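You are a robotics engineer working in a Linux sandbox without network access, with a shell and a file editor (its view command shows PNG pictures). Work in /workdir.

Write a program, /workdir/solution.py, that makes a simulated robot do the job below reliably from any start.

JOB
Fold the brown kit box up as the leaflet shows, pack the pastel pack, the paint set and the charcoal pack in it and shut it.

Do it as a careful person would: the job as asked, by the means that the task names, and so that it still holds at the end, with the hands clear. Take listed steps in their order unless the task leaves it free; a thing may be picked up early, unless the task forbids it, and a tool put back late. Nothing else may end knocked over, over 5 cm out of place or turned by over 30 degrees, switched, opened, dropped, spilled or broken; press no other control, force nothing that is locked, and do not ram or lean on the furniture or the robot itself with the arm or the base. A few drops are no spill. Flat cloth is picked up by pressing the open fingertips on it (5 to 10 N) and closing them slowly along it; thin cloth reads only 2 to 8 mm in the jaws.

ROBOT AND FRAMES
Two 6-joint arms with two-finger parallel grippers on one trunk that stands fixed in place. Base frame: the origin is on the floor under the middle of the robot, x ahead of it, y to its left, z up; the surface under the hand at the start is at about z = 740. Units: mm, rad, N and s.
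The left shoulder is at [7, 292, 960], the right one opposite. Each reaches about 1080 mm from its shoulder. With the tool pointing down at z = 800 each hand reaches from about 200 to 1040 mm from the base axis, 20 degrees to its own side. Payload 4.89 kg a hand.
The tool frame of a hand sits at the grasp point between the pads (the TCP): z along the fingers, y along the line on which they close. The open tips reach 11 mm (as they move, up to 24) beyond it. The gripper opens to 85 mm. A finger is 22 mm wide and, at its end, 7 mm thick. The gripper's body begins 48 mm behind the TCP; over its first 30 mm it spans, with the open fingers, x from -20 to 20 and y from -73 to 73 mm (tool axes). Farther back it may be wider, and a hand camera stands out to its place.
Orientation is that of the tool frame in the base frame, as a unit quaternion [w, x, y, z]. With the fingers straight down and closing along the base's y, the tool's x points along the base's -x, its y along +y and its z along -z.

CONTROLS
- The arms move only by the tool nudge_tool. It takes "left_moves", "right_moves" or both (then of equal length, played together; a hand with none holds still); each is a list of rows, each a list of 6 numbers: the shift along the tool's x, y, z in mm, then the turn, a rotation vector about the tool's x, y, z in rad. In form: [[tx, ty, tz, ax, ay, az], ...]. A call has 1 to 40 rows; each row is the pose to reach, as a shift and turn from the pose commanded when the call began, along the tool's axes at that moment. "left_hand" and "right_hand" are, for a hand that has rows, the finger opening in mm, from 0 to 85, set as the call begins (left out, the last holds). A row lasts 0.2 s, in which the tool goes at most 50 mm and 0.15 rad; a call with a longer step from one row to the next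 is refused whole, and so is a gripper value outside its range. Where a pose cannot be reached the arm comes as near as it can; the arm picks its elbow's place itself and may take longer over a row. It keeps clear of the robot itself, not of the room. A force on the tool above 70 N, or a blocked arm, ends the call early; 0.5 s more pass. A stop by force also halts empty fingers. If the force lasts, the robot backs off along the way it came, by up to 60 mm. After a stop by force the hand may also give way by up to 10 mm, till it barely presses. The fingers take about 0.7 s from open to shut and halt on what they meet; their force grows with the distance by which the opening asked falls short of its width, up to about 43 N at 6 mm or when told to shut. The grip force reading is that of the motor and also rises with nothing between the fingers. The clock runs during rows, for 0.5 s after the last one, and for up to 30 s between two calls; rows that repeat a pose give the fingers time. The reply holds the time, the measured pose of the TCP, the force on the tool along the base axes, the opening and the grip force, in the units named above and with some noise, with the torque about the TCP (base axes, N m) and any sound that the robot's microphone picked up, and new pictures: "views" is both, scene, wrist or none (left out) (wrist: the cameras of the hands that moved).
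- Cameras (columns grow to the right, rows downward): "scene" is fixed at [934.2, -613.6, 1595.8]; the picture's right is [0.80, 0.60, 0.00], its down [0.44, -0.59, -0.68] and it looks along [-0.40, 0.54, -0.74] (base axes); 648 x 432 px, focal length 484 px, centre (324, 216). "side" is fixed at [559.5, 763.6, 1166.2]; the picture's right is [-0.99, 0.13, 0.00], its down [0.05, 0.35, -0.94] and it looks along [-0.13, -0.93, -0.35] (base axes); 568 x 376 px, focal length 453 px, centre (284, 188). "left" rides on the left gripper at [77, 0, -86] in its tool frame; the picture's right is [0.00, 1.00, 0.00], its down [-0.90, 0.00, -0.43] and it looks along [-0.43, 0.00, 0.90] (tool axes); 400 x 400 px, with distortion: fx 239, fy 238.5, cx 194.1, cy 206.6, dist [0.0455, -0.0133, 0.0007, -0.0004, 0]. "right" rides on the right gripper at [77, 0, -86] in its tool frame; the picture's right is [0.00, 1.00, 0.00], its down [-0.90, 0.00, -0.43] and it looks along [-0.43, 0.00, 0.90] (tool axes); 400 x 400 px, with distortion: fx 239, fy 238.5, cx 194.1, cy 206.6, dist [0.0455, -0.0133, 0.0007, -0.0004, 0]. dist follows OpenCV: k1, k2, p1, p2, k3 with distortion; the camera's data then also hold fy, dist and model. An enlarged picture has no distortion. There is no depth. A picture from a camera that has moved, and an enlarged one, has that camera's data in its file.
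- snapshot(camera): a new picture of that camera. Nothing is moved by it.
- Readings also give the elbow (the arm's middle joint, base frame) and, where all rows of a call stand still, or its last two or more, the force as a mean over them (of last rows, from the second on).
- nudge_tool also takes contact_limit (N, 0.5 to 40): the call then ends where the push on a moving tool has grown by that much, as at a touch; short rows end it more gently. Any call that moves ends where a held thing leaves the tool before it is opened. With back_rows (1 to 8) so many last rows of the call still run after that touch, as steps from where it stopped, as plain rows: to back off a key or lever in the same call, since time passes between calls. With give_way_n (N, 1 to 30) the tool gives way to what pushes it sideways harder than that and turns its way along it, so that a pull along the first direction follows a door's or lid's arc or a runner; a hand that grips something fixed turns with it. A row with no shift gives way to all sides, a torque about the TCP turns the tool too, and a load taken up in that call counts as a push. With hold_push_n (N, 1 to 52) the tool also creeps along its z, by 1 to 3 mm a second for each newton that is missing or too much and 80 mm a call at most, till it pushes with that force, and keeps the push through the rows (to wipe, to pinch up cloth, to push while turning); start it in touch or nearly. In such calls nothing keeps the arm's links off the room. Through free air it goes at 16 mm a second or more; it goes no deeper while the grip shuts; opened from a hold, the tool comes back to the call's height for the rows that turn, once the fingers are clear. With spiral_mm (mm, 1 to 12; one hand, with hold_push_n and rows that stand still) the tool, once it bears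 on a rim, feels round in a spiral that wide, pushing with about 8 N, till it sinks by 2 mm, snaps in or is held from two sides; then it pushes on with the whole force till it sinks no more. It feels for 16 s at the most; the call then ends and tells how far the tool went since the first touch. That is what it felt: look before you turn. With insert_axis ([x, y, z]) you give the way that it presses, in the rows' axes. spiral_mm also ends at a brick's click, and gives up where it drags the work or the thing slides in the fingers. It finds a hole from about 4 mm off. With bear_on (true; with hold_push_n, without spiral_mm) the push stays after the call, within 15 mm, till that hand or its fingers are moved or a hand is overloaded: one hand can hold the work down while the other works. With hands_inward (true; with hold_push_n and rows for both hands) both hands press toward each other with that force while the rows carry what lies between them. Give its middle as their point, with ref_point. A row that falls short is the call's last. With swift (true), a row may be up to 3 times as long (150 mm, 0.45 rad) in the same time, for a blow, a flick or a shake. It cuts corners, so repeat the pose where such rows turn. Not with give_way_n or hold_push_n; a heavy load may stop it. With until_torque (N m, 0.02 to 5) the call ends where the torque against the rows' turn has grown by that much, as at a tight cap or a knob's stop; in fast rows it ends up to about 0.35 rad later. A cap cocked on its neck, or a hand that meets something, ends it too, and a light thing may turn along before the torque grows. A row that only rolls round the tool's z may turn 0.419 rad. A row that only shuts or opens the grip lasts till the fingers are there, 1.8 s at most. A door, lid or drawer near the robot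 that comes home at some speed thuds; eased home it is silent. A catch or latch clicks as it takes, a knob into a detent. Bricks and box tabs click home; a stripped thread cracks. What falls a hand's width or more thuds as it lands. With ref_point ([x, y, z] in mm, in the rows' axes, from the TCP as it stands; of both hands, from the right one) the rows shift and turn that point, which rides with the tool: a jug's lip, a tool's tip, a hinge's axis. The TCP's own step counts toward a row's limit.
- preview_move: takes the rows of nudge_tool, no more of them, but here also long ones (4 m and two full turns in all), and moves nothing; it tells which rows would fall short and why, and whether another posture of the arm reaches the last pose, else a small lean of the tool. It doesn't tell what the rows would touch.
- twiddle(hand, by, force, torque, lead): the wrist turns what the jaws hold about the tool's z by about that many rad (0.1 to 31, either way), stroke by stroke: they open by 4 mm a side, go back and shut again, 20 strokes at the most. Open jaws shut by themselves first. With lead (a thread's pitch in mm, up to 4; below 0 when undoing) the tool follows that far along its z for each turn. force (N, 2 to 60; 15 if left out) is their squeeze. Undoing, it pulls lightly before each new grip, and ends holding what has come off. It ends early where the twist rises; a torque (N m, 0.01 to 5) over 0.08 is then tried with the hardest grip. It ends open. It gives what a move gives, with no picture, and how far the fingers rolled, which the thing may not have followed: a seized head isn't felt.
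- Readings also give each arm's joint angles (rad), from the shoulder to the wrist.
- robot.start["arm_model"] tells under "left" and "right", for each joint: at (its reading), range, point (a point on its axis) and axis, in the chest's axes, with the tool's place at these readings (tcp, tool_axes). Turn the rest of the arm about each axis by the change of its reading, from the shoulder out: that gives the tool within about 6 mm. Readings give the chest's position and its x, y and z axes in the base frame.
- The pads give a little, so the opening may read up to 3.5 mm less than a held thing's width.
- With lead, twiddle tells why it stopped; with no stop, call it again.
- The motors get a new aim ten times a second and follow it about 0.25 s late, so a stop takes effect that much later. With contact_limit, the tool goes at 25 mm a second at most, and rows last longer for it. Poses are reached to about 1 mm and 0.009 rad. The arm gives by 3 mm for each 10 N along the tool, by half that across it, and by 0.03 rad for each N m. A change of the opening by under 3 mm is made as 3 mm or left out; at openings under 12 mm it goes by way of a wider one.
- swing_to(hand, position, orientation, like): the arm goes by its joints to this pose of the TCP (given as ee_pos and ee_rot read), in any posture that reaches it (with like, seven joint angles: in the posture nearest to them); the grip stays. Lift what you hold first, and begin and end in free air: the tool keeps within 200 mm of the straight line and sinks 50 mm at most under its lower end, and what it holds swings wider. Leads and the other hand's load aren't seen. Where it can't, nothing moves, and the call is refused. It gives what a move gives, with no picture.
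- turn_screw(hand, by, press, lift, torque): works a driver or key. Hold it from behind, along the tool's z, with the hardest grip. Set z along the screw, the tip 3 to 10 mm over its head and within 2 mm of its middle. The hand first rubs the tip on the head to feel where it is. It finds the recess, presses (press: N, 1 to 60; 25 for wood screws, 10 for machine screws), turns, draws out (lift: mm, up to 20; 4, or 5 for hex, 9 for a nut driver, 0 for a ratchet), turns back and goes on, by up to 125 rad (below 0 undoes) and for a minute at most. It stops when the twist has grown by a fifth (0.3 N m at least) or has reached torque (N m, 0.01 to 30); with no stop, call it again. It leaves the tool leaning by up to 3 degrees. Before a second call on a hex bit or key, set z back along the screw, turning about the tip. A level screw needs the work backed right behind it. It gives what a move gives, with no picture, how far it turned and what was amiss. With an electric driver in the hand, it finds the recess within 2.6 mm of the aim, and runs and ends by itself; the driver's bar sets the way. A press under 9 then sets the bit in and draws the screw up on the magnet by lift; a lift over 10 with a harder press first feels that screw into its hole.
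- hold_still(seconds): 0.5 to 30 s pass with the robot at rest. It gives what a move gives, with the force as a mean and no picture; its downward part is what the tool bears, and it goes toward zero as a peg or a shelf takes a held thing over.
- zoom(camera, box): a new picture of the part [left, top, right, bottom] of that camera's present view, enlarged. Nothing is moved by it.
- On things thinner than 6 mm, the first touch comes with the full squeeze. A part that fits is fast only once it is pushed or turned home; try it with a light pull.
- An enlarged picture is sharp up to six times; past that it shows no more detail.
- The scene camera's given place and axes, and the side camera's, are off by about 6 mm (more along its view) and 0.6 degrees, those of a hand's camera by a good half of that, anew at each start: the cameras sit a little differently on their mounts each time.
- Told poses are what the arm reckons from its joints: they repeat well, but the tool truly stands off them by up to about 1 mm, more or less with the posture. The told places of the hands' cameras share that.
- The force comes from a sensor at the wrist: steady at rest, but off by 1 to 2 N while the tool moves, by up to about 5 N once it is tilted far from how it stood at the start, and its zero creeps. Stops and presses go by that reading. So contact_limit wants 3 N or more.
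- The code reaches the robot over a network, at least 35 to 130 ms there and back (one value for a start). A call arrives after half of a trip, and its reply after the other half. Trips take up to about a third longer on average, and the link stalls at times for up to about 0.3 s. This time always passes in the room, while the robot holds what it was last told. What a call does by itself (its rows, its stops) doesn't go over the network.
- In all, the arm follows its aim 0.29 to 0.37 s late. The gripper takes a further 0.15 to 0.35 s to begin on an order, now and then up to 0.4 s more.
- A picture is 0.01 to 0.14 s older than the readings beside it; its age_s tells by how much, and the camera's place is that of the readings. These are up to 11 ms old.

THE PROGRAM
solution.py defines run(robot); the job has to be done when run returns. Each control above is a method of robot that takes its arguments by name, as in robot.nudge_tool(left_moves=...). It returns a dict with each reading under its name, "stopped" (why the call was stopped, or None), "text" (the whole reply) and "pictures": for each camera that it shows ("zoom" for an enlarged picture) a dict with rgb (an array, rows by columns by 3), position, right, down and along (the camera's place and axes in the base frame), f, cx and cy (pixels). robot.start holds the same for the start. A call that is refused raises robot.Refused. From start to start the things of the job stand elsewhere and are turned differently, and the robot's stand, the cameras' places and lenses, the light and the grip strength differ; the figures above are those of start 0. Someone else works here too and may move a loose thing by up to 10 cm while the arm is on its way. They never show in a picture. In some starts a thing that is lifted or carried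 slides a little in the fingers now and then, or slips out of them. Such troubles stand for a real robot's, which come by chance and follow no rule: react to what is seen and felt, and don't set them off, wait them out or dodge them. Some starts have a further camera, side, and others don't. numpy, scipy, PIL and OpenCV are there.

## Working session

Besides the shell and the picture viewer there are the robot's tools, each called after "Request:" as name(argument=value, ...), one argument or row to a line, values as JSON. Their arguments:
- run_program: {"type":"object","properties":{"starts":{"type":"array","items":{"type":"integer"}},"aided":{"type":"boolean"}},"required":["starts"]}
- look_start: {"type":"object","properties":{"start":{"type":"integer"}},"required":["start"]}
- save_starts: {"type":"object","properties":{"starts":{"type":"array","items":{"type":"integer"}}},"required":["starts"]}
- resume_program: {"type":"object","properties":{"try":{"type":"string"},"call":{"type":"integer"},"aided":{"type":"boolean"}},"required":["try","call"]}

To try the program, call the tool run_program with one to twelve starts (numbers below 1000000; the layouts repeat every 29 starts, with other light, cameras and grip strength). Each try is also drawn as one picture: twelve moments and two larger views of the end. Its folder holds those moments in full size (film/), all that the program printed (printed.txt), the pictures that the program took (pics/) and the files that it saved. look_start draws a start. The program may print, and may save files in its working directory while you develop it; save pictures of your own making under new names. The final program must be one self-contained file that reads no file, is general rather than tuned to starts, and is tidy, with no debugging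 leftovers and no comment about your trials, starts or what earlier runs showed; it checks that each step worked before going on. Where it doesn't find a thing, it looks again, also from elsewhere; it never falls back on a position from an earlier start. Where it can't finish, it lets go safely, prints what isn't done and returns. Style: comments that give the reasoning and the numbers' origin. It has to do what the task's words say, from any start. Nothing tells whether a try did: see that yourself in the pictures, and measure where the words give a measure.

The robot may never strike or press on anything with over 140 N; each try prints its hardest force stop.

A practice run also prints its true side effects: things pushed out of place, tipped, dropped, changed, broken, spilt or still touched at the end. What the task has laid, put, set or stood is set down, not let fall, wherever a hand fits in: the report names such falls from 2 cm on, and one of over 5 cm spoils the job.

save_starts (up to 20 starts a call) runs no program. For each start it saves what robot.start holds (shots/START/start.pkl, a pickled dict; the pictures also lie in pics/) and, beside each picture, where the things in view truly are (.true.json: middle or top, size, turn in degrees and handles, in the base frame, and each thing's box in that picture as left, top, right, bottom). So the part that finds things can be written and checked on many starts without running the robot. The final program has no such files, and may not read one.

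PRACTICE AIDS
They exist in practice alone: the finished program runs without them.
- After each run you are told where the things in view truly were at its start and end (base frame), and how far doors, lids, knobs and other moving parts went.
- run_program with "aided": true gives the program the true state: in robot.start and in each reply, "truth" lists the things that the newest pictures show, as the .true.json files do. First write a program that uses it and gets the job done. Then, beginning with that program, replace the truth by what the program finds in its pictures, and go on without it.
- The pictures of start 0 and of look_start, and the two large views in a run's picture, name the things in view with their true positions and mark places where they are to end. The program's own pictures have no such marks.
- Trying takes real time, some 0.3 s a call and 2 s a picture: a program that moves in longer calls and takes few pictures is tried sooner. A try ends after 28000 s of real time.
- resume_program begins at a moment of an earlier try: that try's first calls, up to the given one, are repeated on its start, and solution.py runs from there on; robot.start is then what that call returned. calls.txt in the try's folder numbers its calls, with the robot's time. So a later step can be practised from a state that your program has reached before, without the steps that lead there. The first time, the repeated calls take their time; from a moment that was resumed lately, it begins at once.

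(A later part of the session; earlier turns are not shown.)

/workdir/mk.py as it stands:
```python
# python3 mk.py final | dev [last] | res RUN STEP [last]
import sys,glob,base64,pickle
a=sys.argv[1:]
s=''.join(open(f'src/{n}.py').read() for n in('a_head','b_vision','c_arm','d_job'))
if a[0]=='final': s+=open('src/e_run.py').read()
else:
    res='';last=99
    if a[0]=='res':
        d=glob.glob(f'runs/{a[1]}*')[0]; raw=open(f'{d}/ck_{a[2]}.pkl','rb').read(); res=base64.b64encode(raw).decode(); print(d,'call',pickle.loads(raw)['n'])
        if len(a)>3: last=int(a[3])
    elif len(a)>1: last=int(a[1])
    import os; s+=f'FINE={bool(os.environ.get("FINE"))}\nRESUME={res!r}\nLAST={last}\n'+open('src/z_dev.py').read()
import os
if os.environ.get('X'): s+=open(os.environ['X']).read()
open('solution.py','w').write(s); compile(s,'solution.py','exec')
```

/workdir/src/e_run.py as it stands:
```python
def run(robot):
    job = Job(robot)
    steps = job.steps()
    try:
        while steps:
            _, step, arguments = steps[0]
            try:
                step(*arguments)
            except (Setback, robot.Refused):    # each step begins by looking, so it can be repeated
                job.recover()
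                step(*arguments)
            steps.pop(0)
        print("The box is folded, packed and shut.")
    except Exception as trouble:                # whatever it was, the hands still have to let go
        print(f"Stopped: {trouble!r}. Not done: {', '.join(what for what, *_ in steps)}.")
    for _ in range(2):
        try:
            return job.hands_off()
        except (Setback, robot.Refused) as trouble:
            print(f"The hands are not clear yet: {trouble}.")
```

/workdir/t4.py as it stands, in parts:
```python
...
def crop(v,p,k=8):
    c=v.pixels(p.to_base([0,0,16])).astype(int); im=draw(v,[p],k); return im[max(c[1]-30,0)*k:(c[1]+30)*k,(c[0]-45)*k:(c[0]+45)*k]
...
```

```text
truly, parts that move: brown kit box left back ear turns from 90 (shut) to 0 (open) degrees: 0 at the start, -11.7 to 145.9 on the way, 89.5 at the end; brown kit box left lid wing turns from 90 (shut) to 0 (open) degrees: 0 at the start, 0 to 164.6 on the way, 95.8 at the end; brown kit box left side turns from 90 (shut) to 0 (open) degrees: -0 at the start, -0 to 143.4 on the way, 89.2 at the end; brown kit box lid turns from 90 (shut) to 0 (open) degrees: -0 at the start, -0 to 91.9 on the way, 91.6 at the end; brown kit box back wall turns from 90 (shut) to 0 (open) degrees: -0 at the start, -1.1 to 90.5 on the way, 87.7 at the end; brown kit box lid flap turns from 90 (shut) to 0 (open) degrees: -0 at the start, -0 to 116.1 on the way, 86.9 at the end; brown kit box left front ear turns from 90 (shut) to 0 (open) degrees: -0 at the start, -11.7 to 144.8 on the way, 89.6 at the end; brown kit box right lid wing turns from 90 (shut) to 0 (open) degrees: 0 at the start, 0 to 164 on the way, 95.3 at the end
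The box is folded, packed and shut.

start 74: the program ran to its end; ended at 1085 s after 569 calls; force stops 0; side effects: none; picture: runs/048_start74/film.png
truly, at the start (base frame, mm): brown kit box middle [419.0, 8.0, 741.0], turned -55.0 degrees; pastel pack middle [348.0, 310.0, 749.0], turned -23.0 degrees; brown kit box inside top [420.0, 9.0, 742.0], turned -55.0 degrees; paint set middle [345.0, -239.0, 748.0], turned 49.0 degrees; charcoal pack middle [468.0, -278.0, 748.0], turned -81.0 degrees; brown kit box lid flap middle [633.0, 160.0, 741.0], turned to -0.0 degrees (shut 90.0, open 0.0); brown kit box lid middle [565.0, 112.0, 741.0], turned to -0.0 degrees (shut 90.0, open 0.0); brown kit box left lid wing middle [508.0, 197.0, 741.0], turned to 0.0 degrees (shut 90.0, open 0.0); brown kit box right lid wing middle [627.0, 30.0, 741.0], turned to 0.0 degrees (shut 90.0, open 0.0); brown kit box back wall middle [494.0, 61.0, 741.0], turned to -0.0 degrees (shut 90.0, open 0.0); brown kit box left back ear middle [428.0, 152.0, 741.0], turned to 0.0 degrees (shut 90.0, open 0.0); brown kit box right back ear middle [558.0, -31.0, 741.0], turned to 0.0 degrees (shut 90.0, open 0.0); leaflet middle [855.0, -39.0, 873.0], turned -85.0 degrees; brown kit box right side middle [484.0, -83.0, 741.0], turned to -0.0 degrees (shut 90.0, open 0.0); brown kit box right front ear middle [410.0, -136.0, 741.0], turned to -0.0 degrees (shut 90.0, open 0.0); brown kit box left side middle [354.0, 100.0, 741.0], turned to -0.0 degrees (shut 90.0, open 0.0)
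truly, at the end (base frame, mm): brown kit box middle [392.0, -15.0, 741.0], turned -55.0 degrees; pastel pack middle [368.0, 23.0, 751.0], turned 35.0 degrees; brown kit box inside top [393.0, -14.0, 742.0], turned -55.0 degrees; paint set middle [419.0, -49.0, 750.0], turned 34.0 degrees; charcoal pack middle [394.0, -11.0, 750.0], turned -143.0 degrees; brown kit box left back ear middle [410.0, 68.0, 768.0], turned to 89.5 degrees (shut 90.0, open 0.0); brown kit box right front ear middle [373.0, -97.0, 768.0], turned to 89.6 degrees (shut 90.0, open 0.0); brown kit box right side middle [441.0, -86.0, 768.0], turned to 89.3 degrees (shut 90.0, open 0.0); brown kit box right lid wing middle [440.0, -79.0, 774.0], turned to 96.4 degrees (shut 90.0, open 0.0); brown kit box left lid wing middle [348.0, 53.0, 774.0], turned to 95.5 degrees (shut 90.0, open 0.0); brown kit box left side middle [343.0, 56.0, 768.0], turned to 89.3 degrees (shut 90.0, open 0.0); brown kit box wall top middle [341.0, -50.0, 794.0], turned to 85.4 degrees (shut 90.0, open 0.0); brown kit box back wall middle [446.0, 23.0, 768.0], turned to 87.8 degrees (shut 90.0, open 0.0); brown kit box lid flap middle [345.0, -47.0, 771.0], turned to 86.2 degrees (shut 90.0, open 0.0); brown kit box front wall middle [339.0, -52.0, 768.0], turned to 89.5 degrees (shut 90.0, open 0.0); brown kit box inner wall middle [343.0, -49.0, 768.0], turned to 95.1 degrees (shut 90.0, open 0.0)
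truly, parts that move: brown kit box lid flap turns from 90 (shut) to 0 (open) degrees: -0 at the start, -0 to 114.8 on the way, 86.2 at the end; brown kit box lid turns from 90 (shut) to 0 (open) degrees: -0 at the start, -0 to 92.4 on the way, 92.4 at the end; brown kit box left lid wing turns from 90 (shut) to 0 (open) degrees: 0 at the start, 0 to 162.8 on the way, 95.5 at the end; brown kit box right lid wing turns from 90 (shut) to 0 (open) degrees: 0 at the start, 0 to 164.1 on the way, 96.4 at the end; brown kit box back wall turns from 90 (shut) to 0 (open) degrees: -0 at the start, -0.8 to 90.5 on the way, 87.8 at the end; brown kit box left back ear turns from 90 (shut) to 0 (open) degrees: 0 at the start, -7.7 to 146.3 on the way, 89.5 at the end; brown kit box right back ear turns from 90 (shut) to 0 (open) degrees: 0 at the start, -11.2 to 146 on the way, 89.5 at the end; brown kit box right side turns from 90 (shut) to 0 (open) degrees: -0 at the start, -0 to 143.2 on the way, 89.3 at the end
The box is folded, packed and shut.

start 77: the program ran to its end; ended at 1108 s after 580 calls; force stops 0; side effects: none; picture: runs/048_start77/film.png
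truly, at the start (base frame, mm): brown kit box middle [450.0, -29.0, 741.0], turned -74.0 degrees; pastel pack middle [393.0, 206.0, 749.0], turned -168.0 degrees; brown kit box inside top [451.0, -29.0, 742.0], turned -74.0 degrees; paint set middle [381.0, -341.0, 748.0], turned -127.0 degrees; charcoal pack middle [488.0, -355.0, 748.0], turned 65.0 degrees; brown kit box left lid wing middle [596.0, 120.0, 741.0], turned to 0.0 degrees (shut 90.0, open 0.0); brown kit box lid flap middle [702.0, 44.0, 741.0], turned to -0.0 degrees (shut 90.0, open 0.0); brown kit box lid middle [622.0, 20.0, 741.0], turned to -0.0 degrees (shut 90.0, open 0.0); brown kit box left back ear middle [506.0, 104.0, 741.0], turned to 0.0 degrees (shut 90.0, open 0.0); brown kit box back wall middle [538.0, -4.0, 741.0], turned to -0.0 degrees (shut 90.0, open 0.0); leaflet middle [853.0, -14.0, 873.0], turned -76.0 degrees; brown kit box left side middle [419.0, 79.0, 741.0], turned to -0.0 degrees (shut 90.0, open 0.0); brown kit box right lid wing middle [653.0, -77.0, 741.0], turned to 0.0 degrees (shut 90.0, open 0.0); brown kit box right back ear middle [568.0, -112.0, 741.0], turned to 0.0 degrees (shut 90.0, open 0.0); brown kit box left front ear middle [331.0, 53.0, 741.0], turned to -0.0 degrees (shut 90.0, open 0.0); brown kit box right side middle [481.0, -138.0, 741.0], turned to -0.0 degrees (shut 90.0, open 0.0)
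truly, at the end (base frame, mm): brown kit box middle [419.0, -40.0, 741.0], turned -74.0 degrees; pastel pack middle [407.0, 4.0, 751.0], turned -164.0 degrees; brown kit box inside top [420.0, -40.0, 742.0], turned -74.0 degrees; paint set middle [432.0, -81.0, 750.0], turned -163.0 degrees; charcoal pack middle [420.0, -36.0, 750.0], turned 17.0 degrees; brown kit box right side middle [443.0, -123.0, 768.0], turned to 89.3 degrees (shut 90.0, open 0.0); brown kit box right lid wing middle [444.0, -116.0, 774.0], turned to 97.2 degrees (shut 90.0, open 0.0); brown kit box left lid wing middle [399.0, 38.0, 774.0], turned to 95.7 degrees (shut 90.0, open 0.0); brown kit box left side middle [395.0, 43.0, 768.0], turned to 89.3 degrees (shut 90.0, open 0.0); brown kit box left back ear middle [463.0, 33.0, 768.0], turned to 89.5 degrees (shut 90.0, open 0.0); brown kit box right front ear middle [375.0, -112.0, 768.0], turned to 89.6 degrees (shut 90.0, open 0.0); brown kit box right back ear middle [495.0, -79.0, 768.0], turned to 89.5 degrees (shut 90.0, open 0.0); brown kit box wall top middle [359.0, -58.0, 794.0], turned to 84.7 degrees (shut 90.0, open 0.0); brown kit box left front ear middle [344.0, -3.0, 768.0], turned to 89.6 degrees (shut 90.0, open 0.0); brown kit box lid middle [425.0, -39.0, 794.0], turned to 92.4 degrees (shut 90.0, open 0.0); brown kit box lid flap middle [365.0, -56.0, 771.0], turned to 86.2 degrees (shut 90.0, open 0.0)
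truly, parts that move: brown kit box left lid wing turns from 90 (shut) to 0 (open) degrees: 0 at the start, 0 to 163.3 on the way, 95.7 at the end; brown kit box lid flap turns from 90 (shut) to 0 (open) degrees: -0 at the start, -0 to 114.5 on the way, 86.2 at the end; brown kit box lid turns from 90 (shut) to 0 (open) degrees: -0 at the start, -0 to 92.4 on the way, 92.4 at the end; brown kit box left back ear turns from 90 (shut) to 0 (open) degrees: 0 at the start, -10.8 to 146.6 on the way, 89.5 at the end; brown kit box back wall turns from 90 (shut) to 0 (open) degrees: -0 at the start, -0.4 to 90.5 on the way, 87.8 at the end; brown kit box left side turns from 90 (shut) to 0 (open) degrees: -0 at the start, -0 to 143 on the way, 89.3 at the end; brown kit box right lid wing turns from 90 (shut) to 0 (open) degrees: 0 at the start, 0 to 165.6 on the way, 97.2 at the end; brown kit box right back ear turns from 90 (shut) to 0 (open) degrees: 0 at the start, -12.8 to 144.3 on the way, 89.5 at the end
packing the paint set: the right arm fell short
The box is folded, packed and shut.

start 79: the program ran to its end; ended at 1103 s after 575 calls; force stops 0; side effects: none; picture: runs/048_start79/film.png
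truly, at the start (base frame, mm): brown kit box middle [418.0, -42.0, 741.0], turned -105.0 degrees; pastel pack middle [329.0, 251.0, 749.0], turned -82.0 degrees; brown kit box inside top [419.0, -42.0, 742.0], turned -105.0 degrees; paint set middle [332.0, -310.0, 748.0], turned -84.0 degrees; charcoal pack middle [464.0, -363.0, 748.0], turned -65.0 degrees; brown kit box left back ear middle [535.0, 42.0, 741.0], turned to 0.0 degrees (shut 90.0, open 0.0); brown kit box left lid wing middle [621.0, 9.0, 741.0], turned to 0.0 degrees (shut 90.0, open 0.0); brown kit box left side middle [448.0, 67.0, 741.0], turned to -0.0 degrees (shut 90.0, open 0.0); brown kit box back wall middle [506.0, -66.0, 741.0], turned to -0.0 degrees (shut 90.0, open 0.0); brown kit box lid middle [590.0, -89.0, 741.0], turned to 0.0 degrees (shut 90.0, open 0.0); brown kit box right back ear middle [476.0, -174.0, 741.0], turned to 0.0 degrees (shut 90.0, open 0.0); brown kit box right lid wing middle [566.0, -189.0, 741.0], turned to 0.0 degrees (shut 90.0, open 0.0); leaflet middle [803.0, -84.0, 873.0], turned -95.0 degrees; brown kit box lid flap middle [671.0, -111.0, 741.0], turned to -0.0 degrees (shut 90.0, open 0.0); brown kit box left front ear middle [360.0, 91.0, 741.0], turned to -0.0 degrees (shut 90.0, open 0.0); brown kit box right side middle [388.0, -150.0, 741.0], turned to -0.0 degrees (shut 90.0, open 0.0)
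truly, at the end (base frame, mm): brown kit box middle [384.0, -31.0, 741.0], turned -106.0 degrees; pastel pack middle [400.0, 12.0, 751.0], turned -15.0 degrees; brown kit box inside top [385.0, -31.0, 742.0], turned -106.0 degrees; paint set middle [375.0, -73.0, 750.0], turned 164.0 degrees; charcoal pack middle [388.0, -29.0, 750.0], turned 163.0 degrees; brown kit box left lid wing middle [408.0, 46.0, 774.0], turned to 95.1 degrees (shut 90.0, open 0.0); brown kit box left side middle [407.0, 52.0, 768.0], turned to 89.3 degrees (shut 90.0, open 0.0); brown kit box right lid wing middle [364.0, -109.0, 774.0], turned to 96.3 degrees (shut 90.0, open 0.0); brown kit box right side middle [360.0, -114.0, 768.0], turned to 89.3 degrees (shut 90.0, open 0.0); brown kit box right back ear middle [428.0, -104.0, 768.0], turned to 89.5 degrees (shut 90.0, open 0.0); brown kit box left front ear middle [339.0, 41.0, 768.0], turned to 89.6 degrees (shut 90.0, open 0.0); brown kit box left back ear middle [459.0, 8.0, 768.0], turned to 89.5 degrees (shut 90.0, open 0.0); brown kit box wall top middle [323.0, -14.0, 794.0], turned to 85.9 degrees (shut 90.0, open 0.0); brown kit box lid middle [389.0, -32.0, 794.0], turned to 92.4 degrees (shut 90.0, open 0.0); brown kit box back wall middle [447.0, -49.0, 768.0], turned to 87.8 degrees (shut 90.0, open 0.0); brown kit box right front ear middle [308.0, -69.0, 768.0], turned to 89.6 degrees (shut 90.0, open 0.0)
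truly, parts that move: brown kit box left back ear turns from 90 (shut) to 0 (open) degrees: 0 at the start, -8.7 to 146.5 on the way, 89.5 at the end; brown kit box left lid wing turns from 90 (shut) to 0 (open) degrees: 0 at the start, 0 to 163.7 on the way, 95.1 at the end; brown kit box left side turns from 90 (shut) to 0 (open) degrees: -0 at the start, -0 to 142 on the way, 89.3 at the end; brown kit box back wall turns from 90 (shut) to 0 (open) degrees: -0 at the start, -0.1 to 90.5 on the way, 87.8 at the end; brown kit box lid turns from 90 (shut) to 0 (open) degrees: 0 at the start, 0 to 92.4 on the way, 92.4 at the end; brown kit box right back ear turns from 90 (shut) to 0 (open) degrees: 0 at the start, -11.6 to 145.7 on the way, 89.5 at the end; brown kit box right lid wing turns from 90 (shut) to 0 (open) degrees: 0 at the start, 0 to 164 on the way, 96.3 at the end; brown kit box lid flap turns from 90 (shut) to 0 (open) degrees: -0 at the start, -0 to 114.4 on the way, 86.2 at the end
packing the paint set: the right arm fell short
The box is folded, packed and shut.

start 80: the program ran to its end; ended at 1140 s after 561 calls; force stops 0; side effects: none; picture: runs/048_start80/film.png
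truly, at the start (base frame, mm): brown kit box middle [389.0, -15.0, 741.0], turned -94.0 degrees; pastel pack middle [330.0, 251.0, 749.0], turned 74.0 degrees; brown kit box inside top [391.0, -15.0, 742.0], turned -94.0 degrees; paint set middle [314.0, -300.0, 748.0], turned -110.0 degrees; charcoal pack middle [417.0, -258.0, 748.0], turned 52.0 degrees; brown kit box left lid wing middle [578.0, 75.0, 741.0], turned to 0.0 degrees (shut 90.0, open 0.0); brown kit box left back ear middle [487.0, 91.0, 741.0], turned to 0.0 degrees (shut 90.0, open 0.0); brown kit box lid middle [568.0, -27.0, 741.0], turned to 0.0 degrees (shut 90.0, open 0.0); brown kit box back wall middle [480.0, -21.0, 741.0], turned to -0.0 degrees (shut 90.0, open 0.0); brown kit box lid flap middle [651.0, -32.0, 741.0], turned to -0.0 degrees (shut 90.0, open 0.0); brown kit box left side middle [397.0, 97.0, 741.0], turned to -0.0 degrees (shut 90.0, open 0.0); brown kit box right lid wing middle [564.0, -129.0, 741.0], turned to 0.0 degrees (shut 90.0, open 0.0); brown kit box right back ear middle [472.0, -133.0, 741.0], turned to 0.0 degrees (shut 90.0, open 0.0); leaflet middle [806.0, -79.0, 873.0], turned -95.0 degrees; brown kit box left front ear middle [306.0, 103.0, 741.0], turned to -0.0 degrees (shut 90.0, open 0.0); brown kit box right side middle [382.0, -127.0, 741.0], turned to -0.0 degrees (shut 90.0, open 0.0)
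truly, at the end (base frame, mm): brown kit box middle [355.0, -14.0, 741.0], turned -94.0 degrees; pastel pack middle [360.0, 30.0, 751.0], turned 176.0 degrees; brown kit box inside top [356.0, -14.0, 742.0], turned -94.0 degrees; paint set middle [356.0, -58.0, 750.0], turned 177.0 degrees; charcoal pack middle [358.0, -14.0, 750.0], turned -4.0 degrees; brown kit box left lid wing middle [362.0, 66.0, 774.0], turned to 96.5 degrees (shut 90.0, open 0.0); brown kit box left side middle [360.0, 72.0, 768.0], turned to 89.3 degrees (shut 90.0, open 0.0); brown kit box right lid wing middle [352.0, -94.0, 774.0], turned to 96.3 degrees (shut 90.0, open 0.0); brown kit box right side middle [350.0, -100.0, 768.0], turned to 89.3 degrees (shut 90.0, open 0.0); brown kit box right back ear middle [414.0, -76.0, 768.0], turned to 89.5 degrees (shut 90.0, open 0.0); brown kit box left back ear middle [421.0, 40.0, 768.0], turned to 89.5 degrees (shut 90.0, open 0.0); brown kit box left front ear middle [296.0, 47.0, 768.0], turned to 89.6 degrees (shut 90.0, open 0.0); brown kit box right front ear middle [289.0, -67.0, 768.0], turned to 89.6 degrees (shut 90.0, open 0.0); brown kit box lid middle [361.0, -14.0, 794.0], turned to 92.4 degrees (shut 90.0, open 0.0); brown kit box back wall middle [421.0, -18.0, 768.0], turned to 87.8 degrees (shut 90.0, open 0.0); brown kit box wall top middle [293.0, -10.0, 794.0], turned to 85.3 degrees (shut 90.0, open 0.0)
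truly, parts that move: brown kit box left lid wing turns from 90 (shut) to 0 (open) degrees: 0 at the start, 0 to 164.3 on the way, 96.5 at the end; brown kit box left back ear turns from 90 (shut) to 0 (open) degrees: 0 at the start, -12.7 to 144.5 on the way, 89.5 at the end; brown kit box lid turns from 90 (shut) to 0 (open) degrees: 0 at the start, 0 to 92.4 on the way, 92.4 at the end; brown kit box back wall turns from 90 (shut) to 0 (open) degrees: -0 at the start, -0.2 to 90.5 on the way, 87.8 at the end; brown kit box lid flap turns from 90 (shut) to 0 (open) degrees: -0 at the start, -0 to 116 on the way, 86.2 at the end; brown kit box left side turns from 90 (shut) to 0 (open) degrees: -0 at the start, -0 to 144 on the way, 89.3 at the end; brown kit box right lid wing turns from 90 (shut) to 0 (open) degrees: 0 at the start, 0 to 163.9 on the way, 96.3 at the end; brown kit box right back ear turns from 90 (shut) to 0 (open) degrees: 0 at the start, -10 to 146.4 on the way, 89.5 at the end
The box is folded, packed and shut.

start 82: the program ran to its end; ended at 1276 s after 677 calls; force stops 0; side effects: none; picture: runs/048_start82/film.png
truly, at the start (base frame, mm): brown kit box middle [468.0, -13.0, 741.0], turned -60.0 degrees; pastel pack middle [381.0, 263.0, 749.0], turned 14.0 degrees; brown kit box inside top [469.0, -13.0, 742.0], turned -60.0 degrees; paint set middle [385.0, -297.0, 748.0], turned -19.0 degrees; charcoal pack middle [506.0, -316.0, 748.0], turned 98.0 degrees; brown kit box lid flap middle [696.0, 117.0, 741.0], turned to -0.0 degrees (shut 90.0, open 0.0); brown kit box lid middle [623.0, 76.0, 741.0], turned to -0.0 degrees (shut 90.0, open 0.0); brown kit box left lid wing middle [575.0, 166.0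, 741.0], turned to 0.0 degrees (shut 90.0, open 0.0); leaflet middle [860.0, 6.0, 873.0], turned -87.0 degrees; brown kit box back wall middle [547.0, 32.0, 741.0], turned to -0.0 degrees (shut 90.0, open 0.0); brown kit box right lid wing middle [677.0, -12.0, 741.0], turned to 0.0 degrees (shut 90.0, open 0.0); brown kit box left back ear middle [491.0, 129.0, 741.0], turned to 0.0 degrees (shut 90.0, open 0.0); brown kit box right back ear middle [603.0, -66.0, 741.0], turned to 0.0 degrees (shut 90.0, open 0.0); brown kit box left side middle [412.0, 84.0, 741.0], turned to -0.0 degrees (shut 90.0, open 0.0); brown kit box right side middle [524.0, -111.0, 741.0], turned to -0.0 degrees (shut 90.0, open 0.0); fox t-shirt middle [683.0, -808.0, 776.0], its own corners (two of the hem, then the upper outer ends) [[604.0, -807.0, 742.0], [676.0, -797.0, 742.0], [731.0, -900.0, 741.0], [628.0, -725.0, 741.0]], the middle of its top edge [766.0, -821.0, 745.0], 19% lying open
truly, at the end (base frame, mm): brown kit box middle [442.0, -36.0, 741.0], turned -61.0 degrees; pastel pack middle [422.0, 5.0, 751.0], turned 28.0 degrees; brown kit box inside top [443.0, -35.0, 742.0], turned -61.0 degrees; paint set middle [464.0, -73.0, 750.0], turned 29.0 degrees; charcoal pack middle [443.0, -33.0, 750.0], turned 28.0 degrees; brown kit box right front ear middle [414.0, -116.0, 768.0], turned to 89.6 degrees (shut 90.0, open 0.0); brown kit box left back ear middle [469.0, 45.0, 768.0], turned to 89.5 degrees (shut 90.0, open 0.0); brown kit box left lid wing middle [406.0, 36.0, 774.0], turned to 96.6 degrees (shut 90.0, open 0.0); brown kit box left side middle [401.0, 40.0, 768.0], turned to 89.3 degrees (shut 90.0, open 0.0); brown kit box right lid wing middle [482.0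, -105.0, 774.0], turned to 96.1 degrees (shut 90.0, open 0.0); brown kit box right side middle [483.0, -112.0, 768.0], turned to 89.3 degrees (shut 90.0, open 0.0); brown kit box wall top middle [387.0, -66.0, 794.0], turned to 85.9 degrees (shut 90.0, open 0.0); brown kit box lid flap middle [392.0, -63.0, 771.0], turned to 86.2 degrees (shut 90.0, open 0.0); brown kit box front wall middle [385.0, -67.0, 768.0], turned to 89.5 degrees (shut 90.0, open 0.0); brown kit box inner wall middle [389.0, -64.0, 768.0], turned to 94.6 degrees (shut 90.0, open 0.0); brown kit box back wall middle [500.0, -4.0, 768.0], turned to 87.8 degrees (shut 90.0, open 0.0)
truly, parts that move: brown kit box lid flap turns from 90 (shut) to 0 (open) degrees: -0 at the start, -0 to 115.2 on the way, 86.2 at the end; brown kit box lid turns from 90 (shut) to 0 (open) degrees: -0 at the start, -0 to 92.4 on the way, 92.3 at the end; brown kit box left lid wing turns from 90 (shut) to 0 (open) degrees: 0 at the start, 0 to 164.7 on the way, 96.6 at the end; brown kit box back wall turns from 90 (shut) to 0 (open) degrees: -0 at the start, -0.4 to 90.5 on the way, 87.8 at the end; brown kit box right lid wing turns from 90 (shut) to 0 (open) degrees: 0 at the start, 0 to 163.6 on the way, 96.1 at the end; brown kit box left back ear turns from 90 (shut) to 0 (open) degrees: 0 at the start, -8.4 to 146.1 on the way, 89.5 at the end; brown kit box right back ear turns from 90 (shut) to 0 (open) degrees: 0 at the start, -12.1 to 144.6 on the way, 89.5 at the end; brown kit box left side turns from 90 (shut) to 0 (open) degrees: -0 at the start, -0 to 142 on the way, 89.3 at the end
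locking the front wall: the finger did not land on the table
locking the front wall: the finger did not land on the table
locking the front wall: the finger did not land on the table
The box is folded, packed and shut.

start 85: the program ran to its end; ended at 1169 s after 616 calls; force stops 0; side effects: none; picture: runs/048_start85/film.png
truly, at the start (base frame, mm): brown kit box middle [474.0, 33.0, 741.0], turned -59.0 degrees; pastel pack middle [394.0, 223.0, 749.0], turned -135.0 degrees; brown kit box inside top [475.0, 33.0, 742.0], turned -59.0 degrees; paint set middle [426.0, -263.0, 748.0], turned -112.0 degrees; charcoal pack middle [556.0, -221.0, 748.0], turned -4.0 degrees; brown kit box left lid wing middle [579.0, 213.0, 741.0], turned to 0.0 degrees (shut 90.0, open 0.0); brown kit box left back ear middle [495.0, 175.0, 741.0], turned to 0.0 degrees (shut 90.0, open 0.0); brown kit box lid middle [628.0, 123.0, 741.0], turned to -0.0 degrees (shut 90.0, open 0.0); brown kit box lid flap middle [700.0, 166.0, 741.0], turned to -0.0 degrees (shut 90.0, open 0.0); brown kit box back wall middle [552.0, 79.0, 741.0], turned to -0.0 degrees (shut 90.0, open 0.0); brown kit box right front ear middle [452.0, -111.0, 741.0], turned to -0.0 degrees (shut 90.0, open 0.0); brown kit box left side middle [417.0, 130.0, 741.0], turned to -0.0 degrees (shut 90.0, open 0.0); brown kit box right side middle [531.0, -64.0, 741.0], turned to -0.0 degrees (shut 90.0, open 0.0); brown kit box right lid wing middle [683.0, 37.0, 741.0], turned to 0.0 degrees (shut 90.0, open 0.0); brown kit box right back ear middle [609.0, -18.0, 741.0], turned to 0.0 degrees (shut 90.0, open 0.0); brown kit box left front ear middle [338.0, 83.0, 741.0], turned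 to -0.0 degrees (shut 90.0, open 0.0)
truly, at the end (base frame, mm): brown kit box middle [447.0, 12.0, 741.0], turned -60.0 degrees; pastel pack middle [426.0, 53.0, 751.0], turned -150.0 degrees; brown kit box inside top [448.0, 13.0, 742.0], turned -60.0 degrees; paint set middle [472.0, -23.0, 750.0], turned -150.0 degrees; charcoal pack middle [448.0, 16.0, 750.0], turned 31.0 degrees; brown kit box right front ear middle [422.0, -68.0, 768.0], turned to 89.6 degrees (shut 90.0, open 0.0); brown kit box left back ear middle [472.0, 94.0, 768.0], turned to 89.5 degrees (shut 90.0, open 0.0); brown kit box left lid wing middle [409.0, 83.0, 774.0], turned to 95.8 degrees (shut 90.0, open 0.0); brown kit box left side middle [404.0, 87.0, 768.0], turned to 89.3 degrees (shut 90.0, open 0.0); brown kit box right lid wing middle [490.0, -56.0, 774.0], turned to 96.3 degrees (shut 90.0, open 0.0); brown kit box right side middle [491.0, -62.0, 768.0], turned to 89.3 degrees (shut 90.0, open 0.0); brown kit box wall top middle [393.0, -19.0, 794.0], turned to 86.1 degrees (shut 90.0, open 0.0); brown kit box front wall middle [391.0, -20.0, 768.0], turned to 89.5 degrees (shut 90.0, open 0.0); brown kit box lid flap middle [398.0, -16.0, 771.0], turned to 86.2 degrees (shut 90.0, open 0.0); brown kit box inner wall middle [395.0, -18.0, 768.0], turned to 94.4 degrees (shut 90.0, open 0.0); brown kit box back wall middle [504.0, 46.0, 768.0], turned to 87.8 degrees (shut 90.0, open 0.0)
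truly, parts that move: brown kit box left lid wing turns from 90 (shut) to 0 (open) degrees: 0 at the start, 0 to 163.3 on the way, 95.8 at the end; brown kit box left back ear turns from 90 (shut) to 0 (open) degrees: 0 at the start, -7.9 to 146 on the way, 89.5 at the end; brown kit box lid turns from 90 (shut) to 0 (open) degrees: -0 at the start, -0 to 92.4 on the way, 92.4 at the end; brown kit box lid flap turns from 90 (shut) to 0 (open) degrees: -0 at the start, -0 to 114.1 on the way, 86.2 at the end; brown kit box back wall turns from 90 (shut) to 0 (open) degrees: -0 at the start, -0.8 to 90.5 on the way, 87.8 at the end; brown kit box right front ear turns from 90 (shut) to 0 (open) degrees: -0 at the start, -11.6 to 145.7 on the way, 89.6 at the end; brown kit box left side turns from 90 (shut) to 0 (open) degrees: -0 at the start, -0 to 141.6 on the way, 89.3 at the end; brown kit box right side turns from 90 (shut) to 0 (open) degrees: -0 at the start, -0 to 143.4 on the way, 89.3 at the end
folding the left side: a pack had to be moved aside
The box is folded, packed and shut.

start 58: the program ran to its end; ended at 1119 s after 562 calls; force stops 0; side effects: none; picture: runs/048_start58/film.png
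truly, at the start (base frame, mm): brown kit box middle [464.0, -84.0, 741.0], turned -125.0 degrees; pastel pack middle [421.0, 171.0, 749.0], turned 122.0 degrees; brown kit box inside top [465.0, -85.0, 742.0], turned -125.0 degrees; paint set middle [419.0, -313.0, 748.0], turned -111.0 degrees; charcoal pack middle [553.0, -327.0, 749.0], turned 66.0 degrees; brown kit box left side middle [528.0, 8.0, 741.0], turned to 0.0 degrees (shut 90.0, open 0.0); brown kit box left front ear middle [452.0, 60.0, 741.0], turned to -0.0 degrees (shut 90.0, open 0.0); brown kit box left back ear middle [602.0, -43.0, 741.0], turned to 0.0 degrees (shut 90.0, open 0.0); brown kit box front wall middle [389.0, -32.0, 741.0], turned to -0.0 degrees (shut 90.0, open 0.0); brown kit box wall top middle [365.0, -16.0, 741.0], turned to 0.0 degrees (shut 90.0, open 0.0); brown kit box inner wall middle [341.0, 0.0, 741.0], turned to 0.0 degrees (shut 90.0, open 0.0); brown kit box left lid wing middle [672.0, -103.0, 741.0], turned to 0.0 degrees (shut 90.0, open 0.0); brown kit box back wall middle [539.0, -136.0, 741.0], turned to -0.0 degrees (shut 90.0, open 0.0); brown kit box right lid wing middle [555.0, -272.0, 741.0], turned to -0.1 degrees (shut 90.0, open 0.0); brown kit box right back ear middle [474.0, -228.0, 741.0], turned to 0.0 degrees (shut 90.0, open 0.0); brown kit box lid middle [611.0, -186.0, 741.0], turned to 0.0 degrees (shut 90.0, open 0.0)
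truly, at the end (base frame, mm): brown kit box middle [435.0, -61.0, 741.0], turned -125.0 degrees; pastel pack middle [464.0, -25.0, 751.0], turned 146.0 degrees; brown kit box inside top [436.0, -62.0, 742.0], turned -125.0 degrees; paint set middle [413.0, -99.0, 750.0], turned 146.0 degrees; charcoal pack middle [437.0, -63.0, 750.0], turned 145.0 degrees; brown kit box left front ear middle [416.0, 22.0, 768.0], turned to 89.6 degrees (shut 90.0, open 0.0); brown kit box right back ear middle [453.0, -144.0, 768.0], turned to 89.5 degrees (shut 90.0, open 0.0); brown kit box right lid wing middle [391.0, -128.0, 774.0], turned to 96.6 degrees (shut 90.0, open 0.0); brown kit box left side middle [484.0, 10.0, 768.0], turned to 89.3 degrees (shut 90.0, open 0.0); brown kit box left lid wing middle [482.0, 4.0, 774.0], turned to 97.3 degrees (shut 90.0, open 0.0); brown kit box right side middle [386.0, -132.0, 768.0], turned to 89.3 degrees (shut 90.0, open 0.0); brown kit box wall top middle [383.0, -25.0, 794.0], turned to 85.7 degrees (shut 90.0, open 0.0); brown kit box front wall middle [381.0, -24.0, 768.0], turned to 89.5 degrees (shut 90.0, open 0.0); brown kit box lid flap middle [388.0, -29.0, 771.0], turned to 86.2 degrees (shut 90.0, open 0.0); brown kit box inner wall middle [385.0, -27.0, 768.0], turned to 94.8 degrees (shut 90.0, open 0.0); brown kit box back wall middle [489.0, -98.0, 768.0], turned to 87.8 degrees (shut 90.0, open 0.0)
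truly, parts that move: brown kit box left side turns from 90 (shut) to 0 (open) degrees: 0 at the start, 0 to 143.2 on the way, 89.3 at the end; brown kit box left front ear turns from 90 (shut) to 0 (open) degrees: -0 at the start, -11.2 to 145.2 on the way, 89.6 at the end; brown kit box left back ear turns from 90 (shut) to 0 (open) degrees: 0 at the start, -11.2 to 143.9 on the way, 89.5 at the end; brown kit box front wall turns from 90 (shut) to 0 (open) degrees: -0 at the start, -0 to 90.5 on the way, 89.5 at the end; brown kit box wall top turns from 90 (shut) to 0 (open) degrees: 0 at the start, 0 to 88.1 on the way, 85.7 at the end; brown kit box inner wall turns from 90 (shut) to 0 (open) degrees: 0 at the start, 0 to 156 on the way, 94.8 at the end; brown kit box left lid wing turns from 90 (shut) to 0 (open) degrees: 0 at the start, 0 to 165.6 on the way, 97.3 at the end; brown kit box back wall turns from 90 (shut) to 0 (open) degrees: -0 at the start, -1 to 90.5 on the way, 87.8 at the end
folding the left side: a pack had to be moved aside
The box is folded, packed and shut.
```

View /workdir/runs/048_start62/film.png

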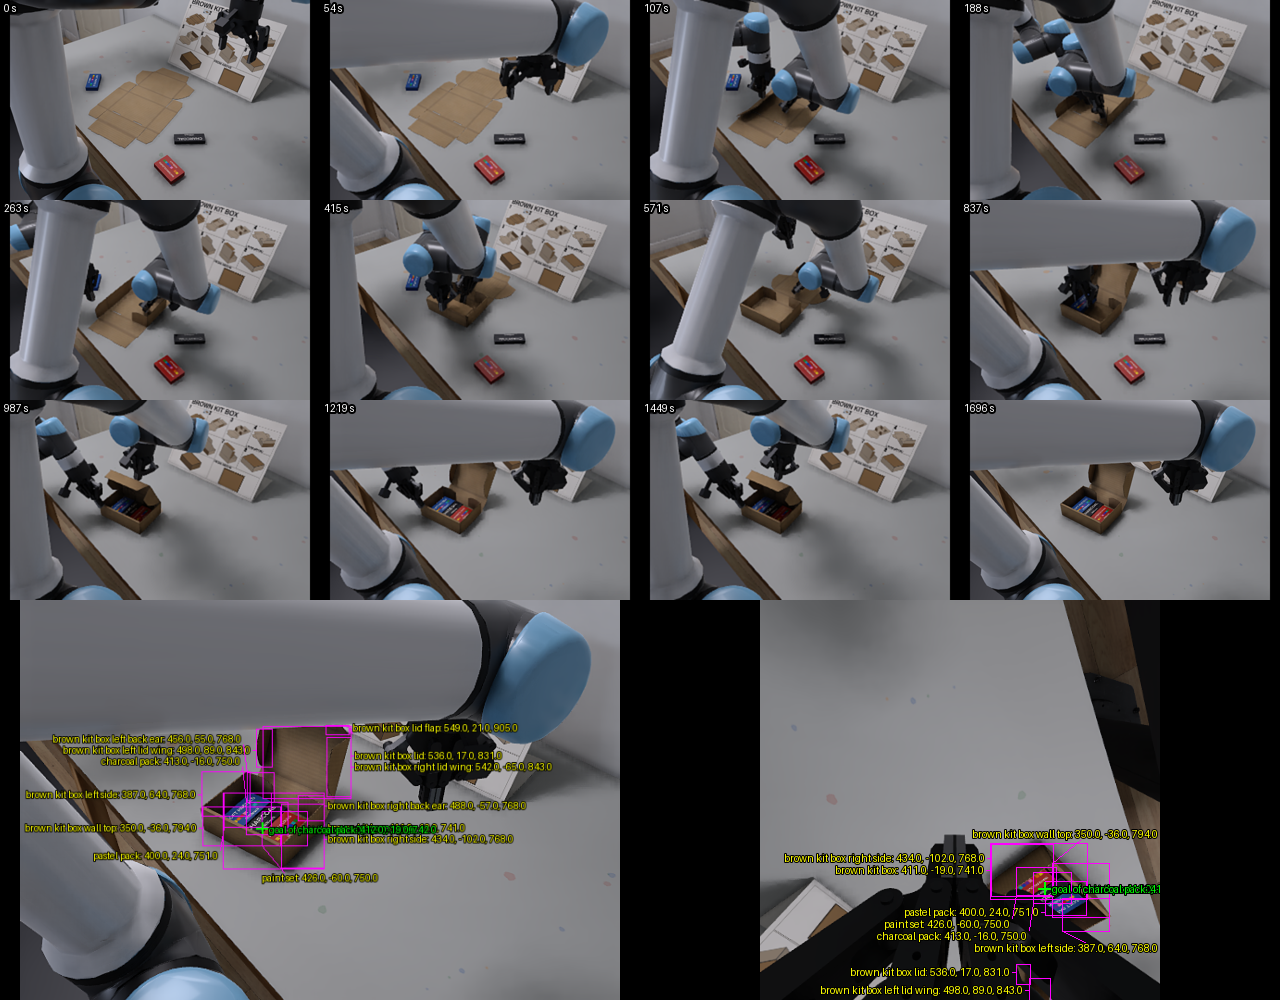

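```bash
cd /workdir; cp solution.py final_048.py; ls runs/048_start62 runs/048_start62/pics | head -150 | tr '\n' ' '; echo; cat runs/048_start62/printed.txt; sed -n 470,560p runs/048_start62/calls.txt | cut -c1-150
```

```text
runs/048_start62: calls.txt film film.png pics printed.txt solution.py  runs/048_start62/pics: 000_left.json 000_left.png 000_right.json 000_right.png 000_scene.json 000_scene.png 000_side.json 000_side.png 006_left.json 006_left.png 009_left.json 009_left.png 013_left.json 013_left.png 016_left.json 016_left.png 020_left.json 020_left.png 023_left.json 023_left.png 029_right.json 029_right.png 033_right.json 033_right.png 036_right.json 036_right.png 040_right.json 040_right.png 043_right.json 043_right.png 047_right.json 047_right.png 059_left.json 059_left.png 079_left.json 079_left.png 091_right.json 091_right.png 108_right.json 108_right.png 112_right.json 112_right.png 124_right.json 124_right.png 127_right.json 127_right.png 139_right.json 139_right.png 157_left.json 157_left.png 169_left.json 169_left.png 172_left.json 172_left.png 184_left.json 184_left.png 202_right.json 202_right.png 221_right.json 221_right.png 237_right.json 237_right.png 288_right.json 288_right.png 294_right.json 294_right.png 306_right.json 306_right.png 313_left.json 313_left.png 329_left.json 329_left.png 340_left.json 340_left.png 351_left.json 351_left.png 369_left.json 369_left.png 379_right.json 379_right.png 394_right.json 394_right.png 403_left.json 403_left.png 408_right.json 408_right.png 437_left.json 437_left.png 442_right.json 442_right.png 447_left.json 447_left.png 450_left.json 450_left.png 453_left.json 453_left.png 462_left.json 462_left.png 472_left.json 472_left.png 477_right.json 477_right.png 480_right.json 480_right.png 483_right.json 483_right.png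 492_right.json 492_right.png 502_right.json 502_right.png 505_right.json 505_right.png 508_right.json 508_right.png 512_right.json 512_right.png 518_right.json 518_right.png 528_right.json 528_right.png 539_left.json 539_left.png 542_left.json 542_left.png 547_right.json 547_right.png 574_left.json 574_left.png 579_right.json 579_right.png 605_left.json 605_left.png 610_right.json 610_right.png 637_left.json 637_left.png 642_right.json 642_right.png 668_left.json 668_left.png 673_right.json 
Stopped: Unfinished('shutting the lid'). Not done: shutting the lid.
470 919.5 s nudge_tool
471 921.0 s nudge_tool
472 921.1 s preview_move
473 925.6 s nudge_tool
474 926.5 s nudge_tool
475 926.6 s preview_move
476 929.1 s nudge_tool
477 929.2 s snapshot
478 932.4 s nudge_tool
479 933.3 s nudge_tool
480 935.2 s nudge_tool
481 936.5 s nudge_tool
482 937.9 s nudge_tool
483 940.0 s nudge_tool
484 940.0 s preview_move
485 943.4 s nudge_tool
486 943.5 s preview_move
487 946.8 s nudge_tool
488 946.9 s snapshot
489 947.1 s preview_move
490 949.6 s nudge_tool
491 949.7 s snapshot
492 949.8 s preview_move
493 952.3 s nudge_tool
494 952.3 s preview_move
495 955.5 s nudge_tool
496 955.5 s snapshot
497 955.6 s preview_move
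498 958.7 s nudge_tool
499 960.8 s preview_move
500 965.1 s nudge_tool
501 968.0 s nudge_tool
502 970.3 s nudge_tool
503 970.4 s preview_move
504 974.3 s nudge_tool
505 977.9 s nudge_tool
506 987.2 s nudge_tool
507 988.9 s nudge_tool
508 996.4 s nudge_tool
509 999.3 s nudge_tool
510 1005.5 s nudge_tool
511 1026.0 s hold_still
512 1028.5 s nudge_tool
513 1030.5 s nudge_tool
514 1030.5 s preview_move
515 1033.5 s nudge_tool
516 1035.8 s nudge_tool
517 1035.8 s preview_move
518 1039.6 s nudge_tool
519 1039.6 s preview_move
520 1042.2 s nudge_tool
521 1042.2 s snapshot
522 1042.3 s preview_move
523 1044.8 s nudge_tool
524 1044.9 s preview_move
525 1048.0 s nudge_tool
526 1048.1 s snapshot
527 1048.2 s preview_move
528 1051.3 s nudge_tool
529 1053.4 s preview_move
530 1057.7 s nudge_tool
531 1060.6 s nudge_tool
532 1062.9 s nudge_tool
533 1063.0 s preview_move
534 1066.9 s nudge_tool
535 1070.4 s nudge_tool
536 1079.9 s nudge_tool
537 1081.5 s nudge_tool
538 1088.9 s nudge_tool
539 1091.8 s nudge_tool
540 1097.8 s nudge_tool
541 1118.3 s hold_still
542 1121.2 s nudge_tool
543 1123.2 s nudge_tool
544 1123.2 s preview_move
545 1126.2 s nudge_tool
546 1128.5 s nudge_tool
547 1128.5 s preview_move
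548 1132.3 s nudge_tool
549 1132.3 s preview_move
550 1134.9 s nudge_tool
551 1134.9 s snapshot
552 1135.0 s preview_move
553 1137.5 s nudge_tool
554 1137.6 s preview_move
555 1140.7 s nudge_tool
556 1140.8 s snapshot
557 1140.9 s preview_move
558 1144.0 s nudge_tool
559 1146.6 s preview_move
560 1150.9 s nudge_tool
```

```bash
cd /workdir && ls runs/048_start62/film; python3 - <<'E'
from PIL import Image
import glob
fs=sorted(glob.glob('runs/048_start62/film/*'))
for f in fs: print(f,Image.open(f).size)
E
```

```text
00_0s.png
01_54s.png
02_107s.png
03_188s.png
04_263s.png
05_415s.png
06_571s.png
07_837s.png
08_987s.png
09_1219s.png
10_1449s.png
11_1696s.png
runs/048_start62/film/00_0s.png (640, 400)
runs/048_start62/film/01_54s.png (640, 400)
runs/048_start62/film/02_107s.png (640, 400)
runs/048_start62/film/03_188s.png (640, 400)
runs/048_start62/film/04_263s.png (640, 400)
runs/048_start62/film/05_415s.png (640, 400)
runs/048_start62/film/06_571s.png (640, 400)
runs/048_start62/film/07_837s.png (640, 400)
runs/048_start62/film/08_987s.png (640, 400)
runs/048_start62/film/09_1219s.png (640, 400)
runs/048_start62/film/10_1449s.png (640, 400)
runs/048_start62/film/11_1696s.png (640, 400)
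```

```bash
cd /workdir && python3 - <<'E'
from PIL import Image
d='runs/048_start62/'
ims=[Image.open(d+'film/'+f).crop((180,120,400,300)).resize((660,540),Image.LANCZOS) for f in ('08_987s.png','10_1449s.png')]
p=[Image.open(d+'pics/'+f).crop((60,0,360,240)).resize((660,528),Image.LANCZOS) for f in ('542_left.png','547_right.png')]
o=Image.new('RGB',(1320,1068))
for i,m in enumerate(ims+p): o.paste(m,(660*(i%2),540*(i//2)))
o.save('v/a.png')
E
```

```text
(no output)
```

View /workdir/v/a.png

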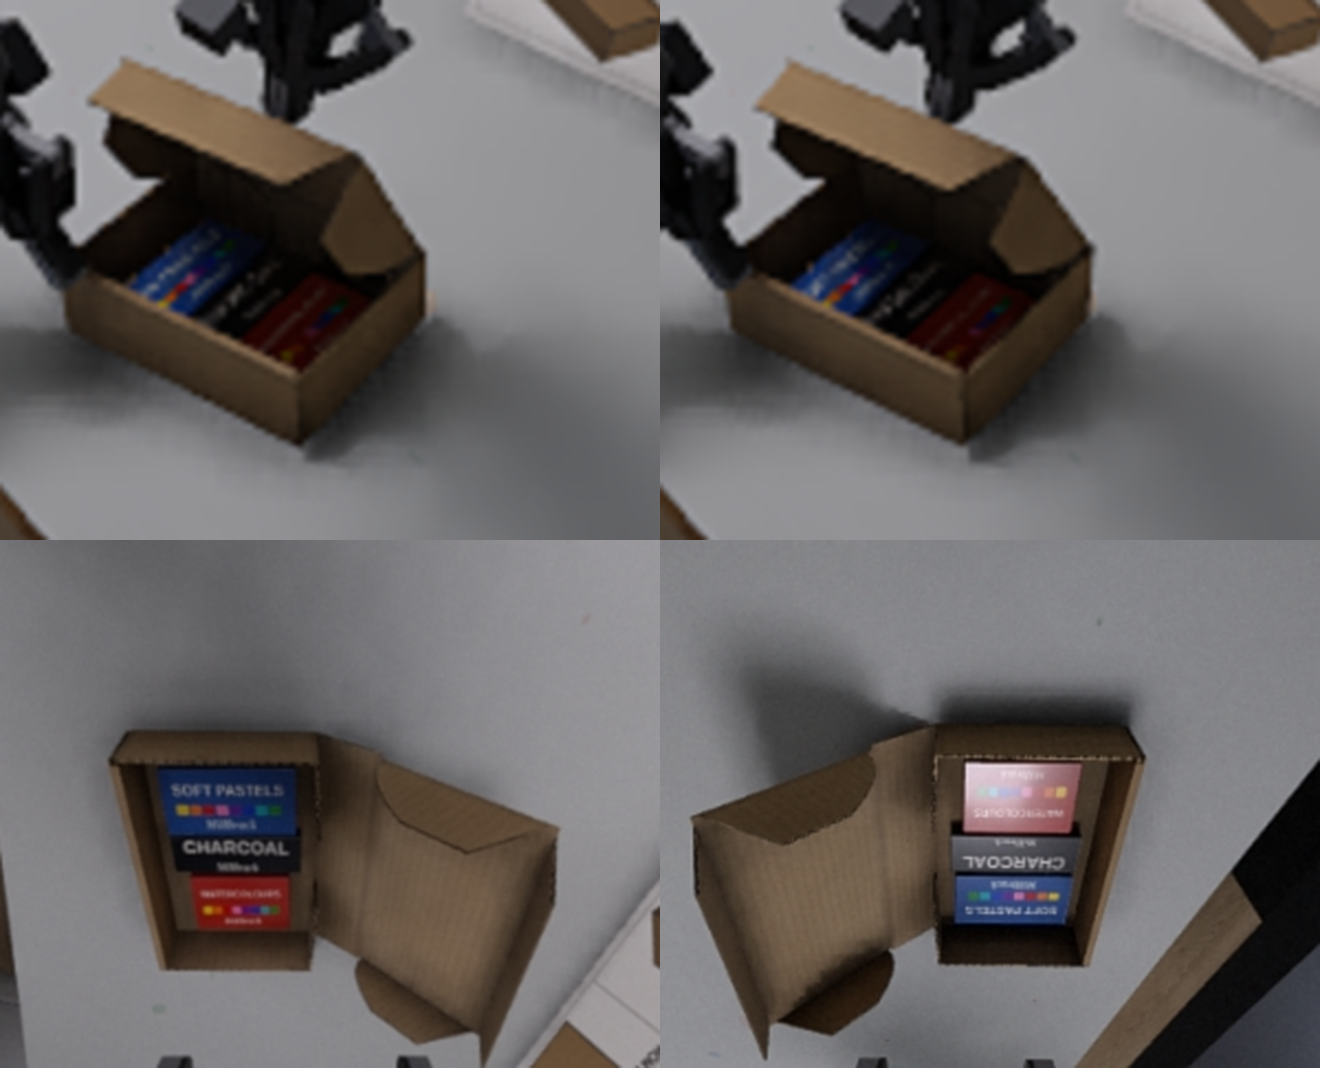

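```bash
cd /workdir && python3 mk.py dev
```

```text
(no output)
```

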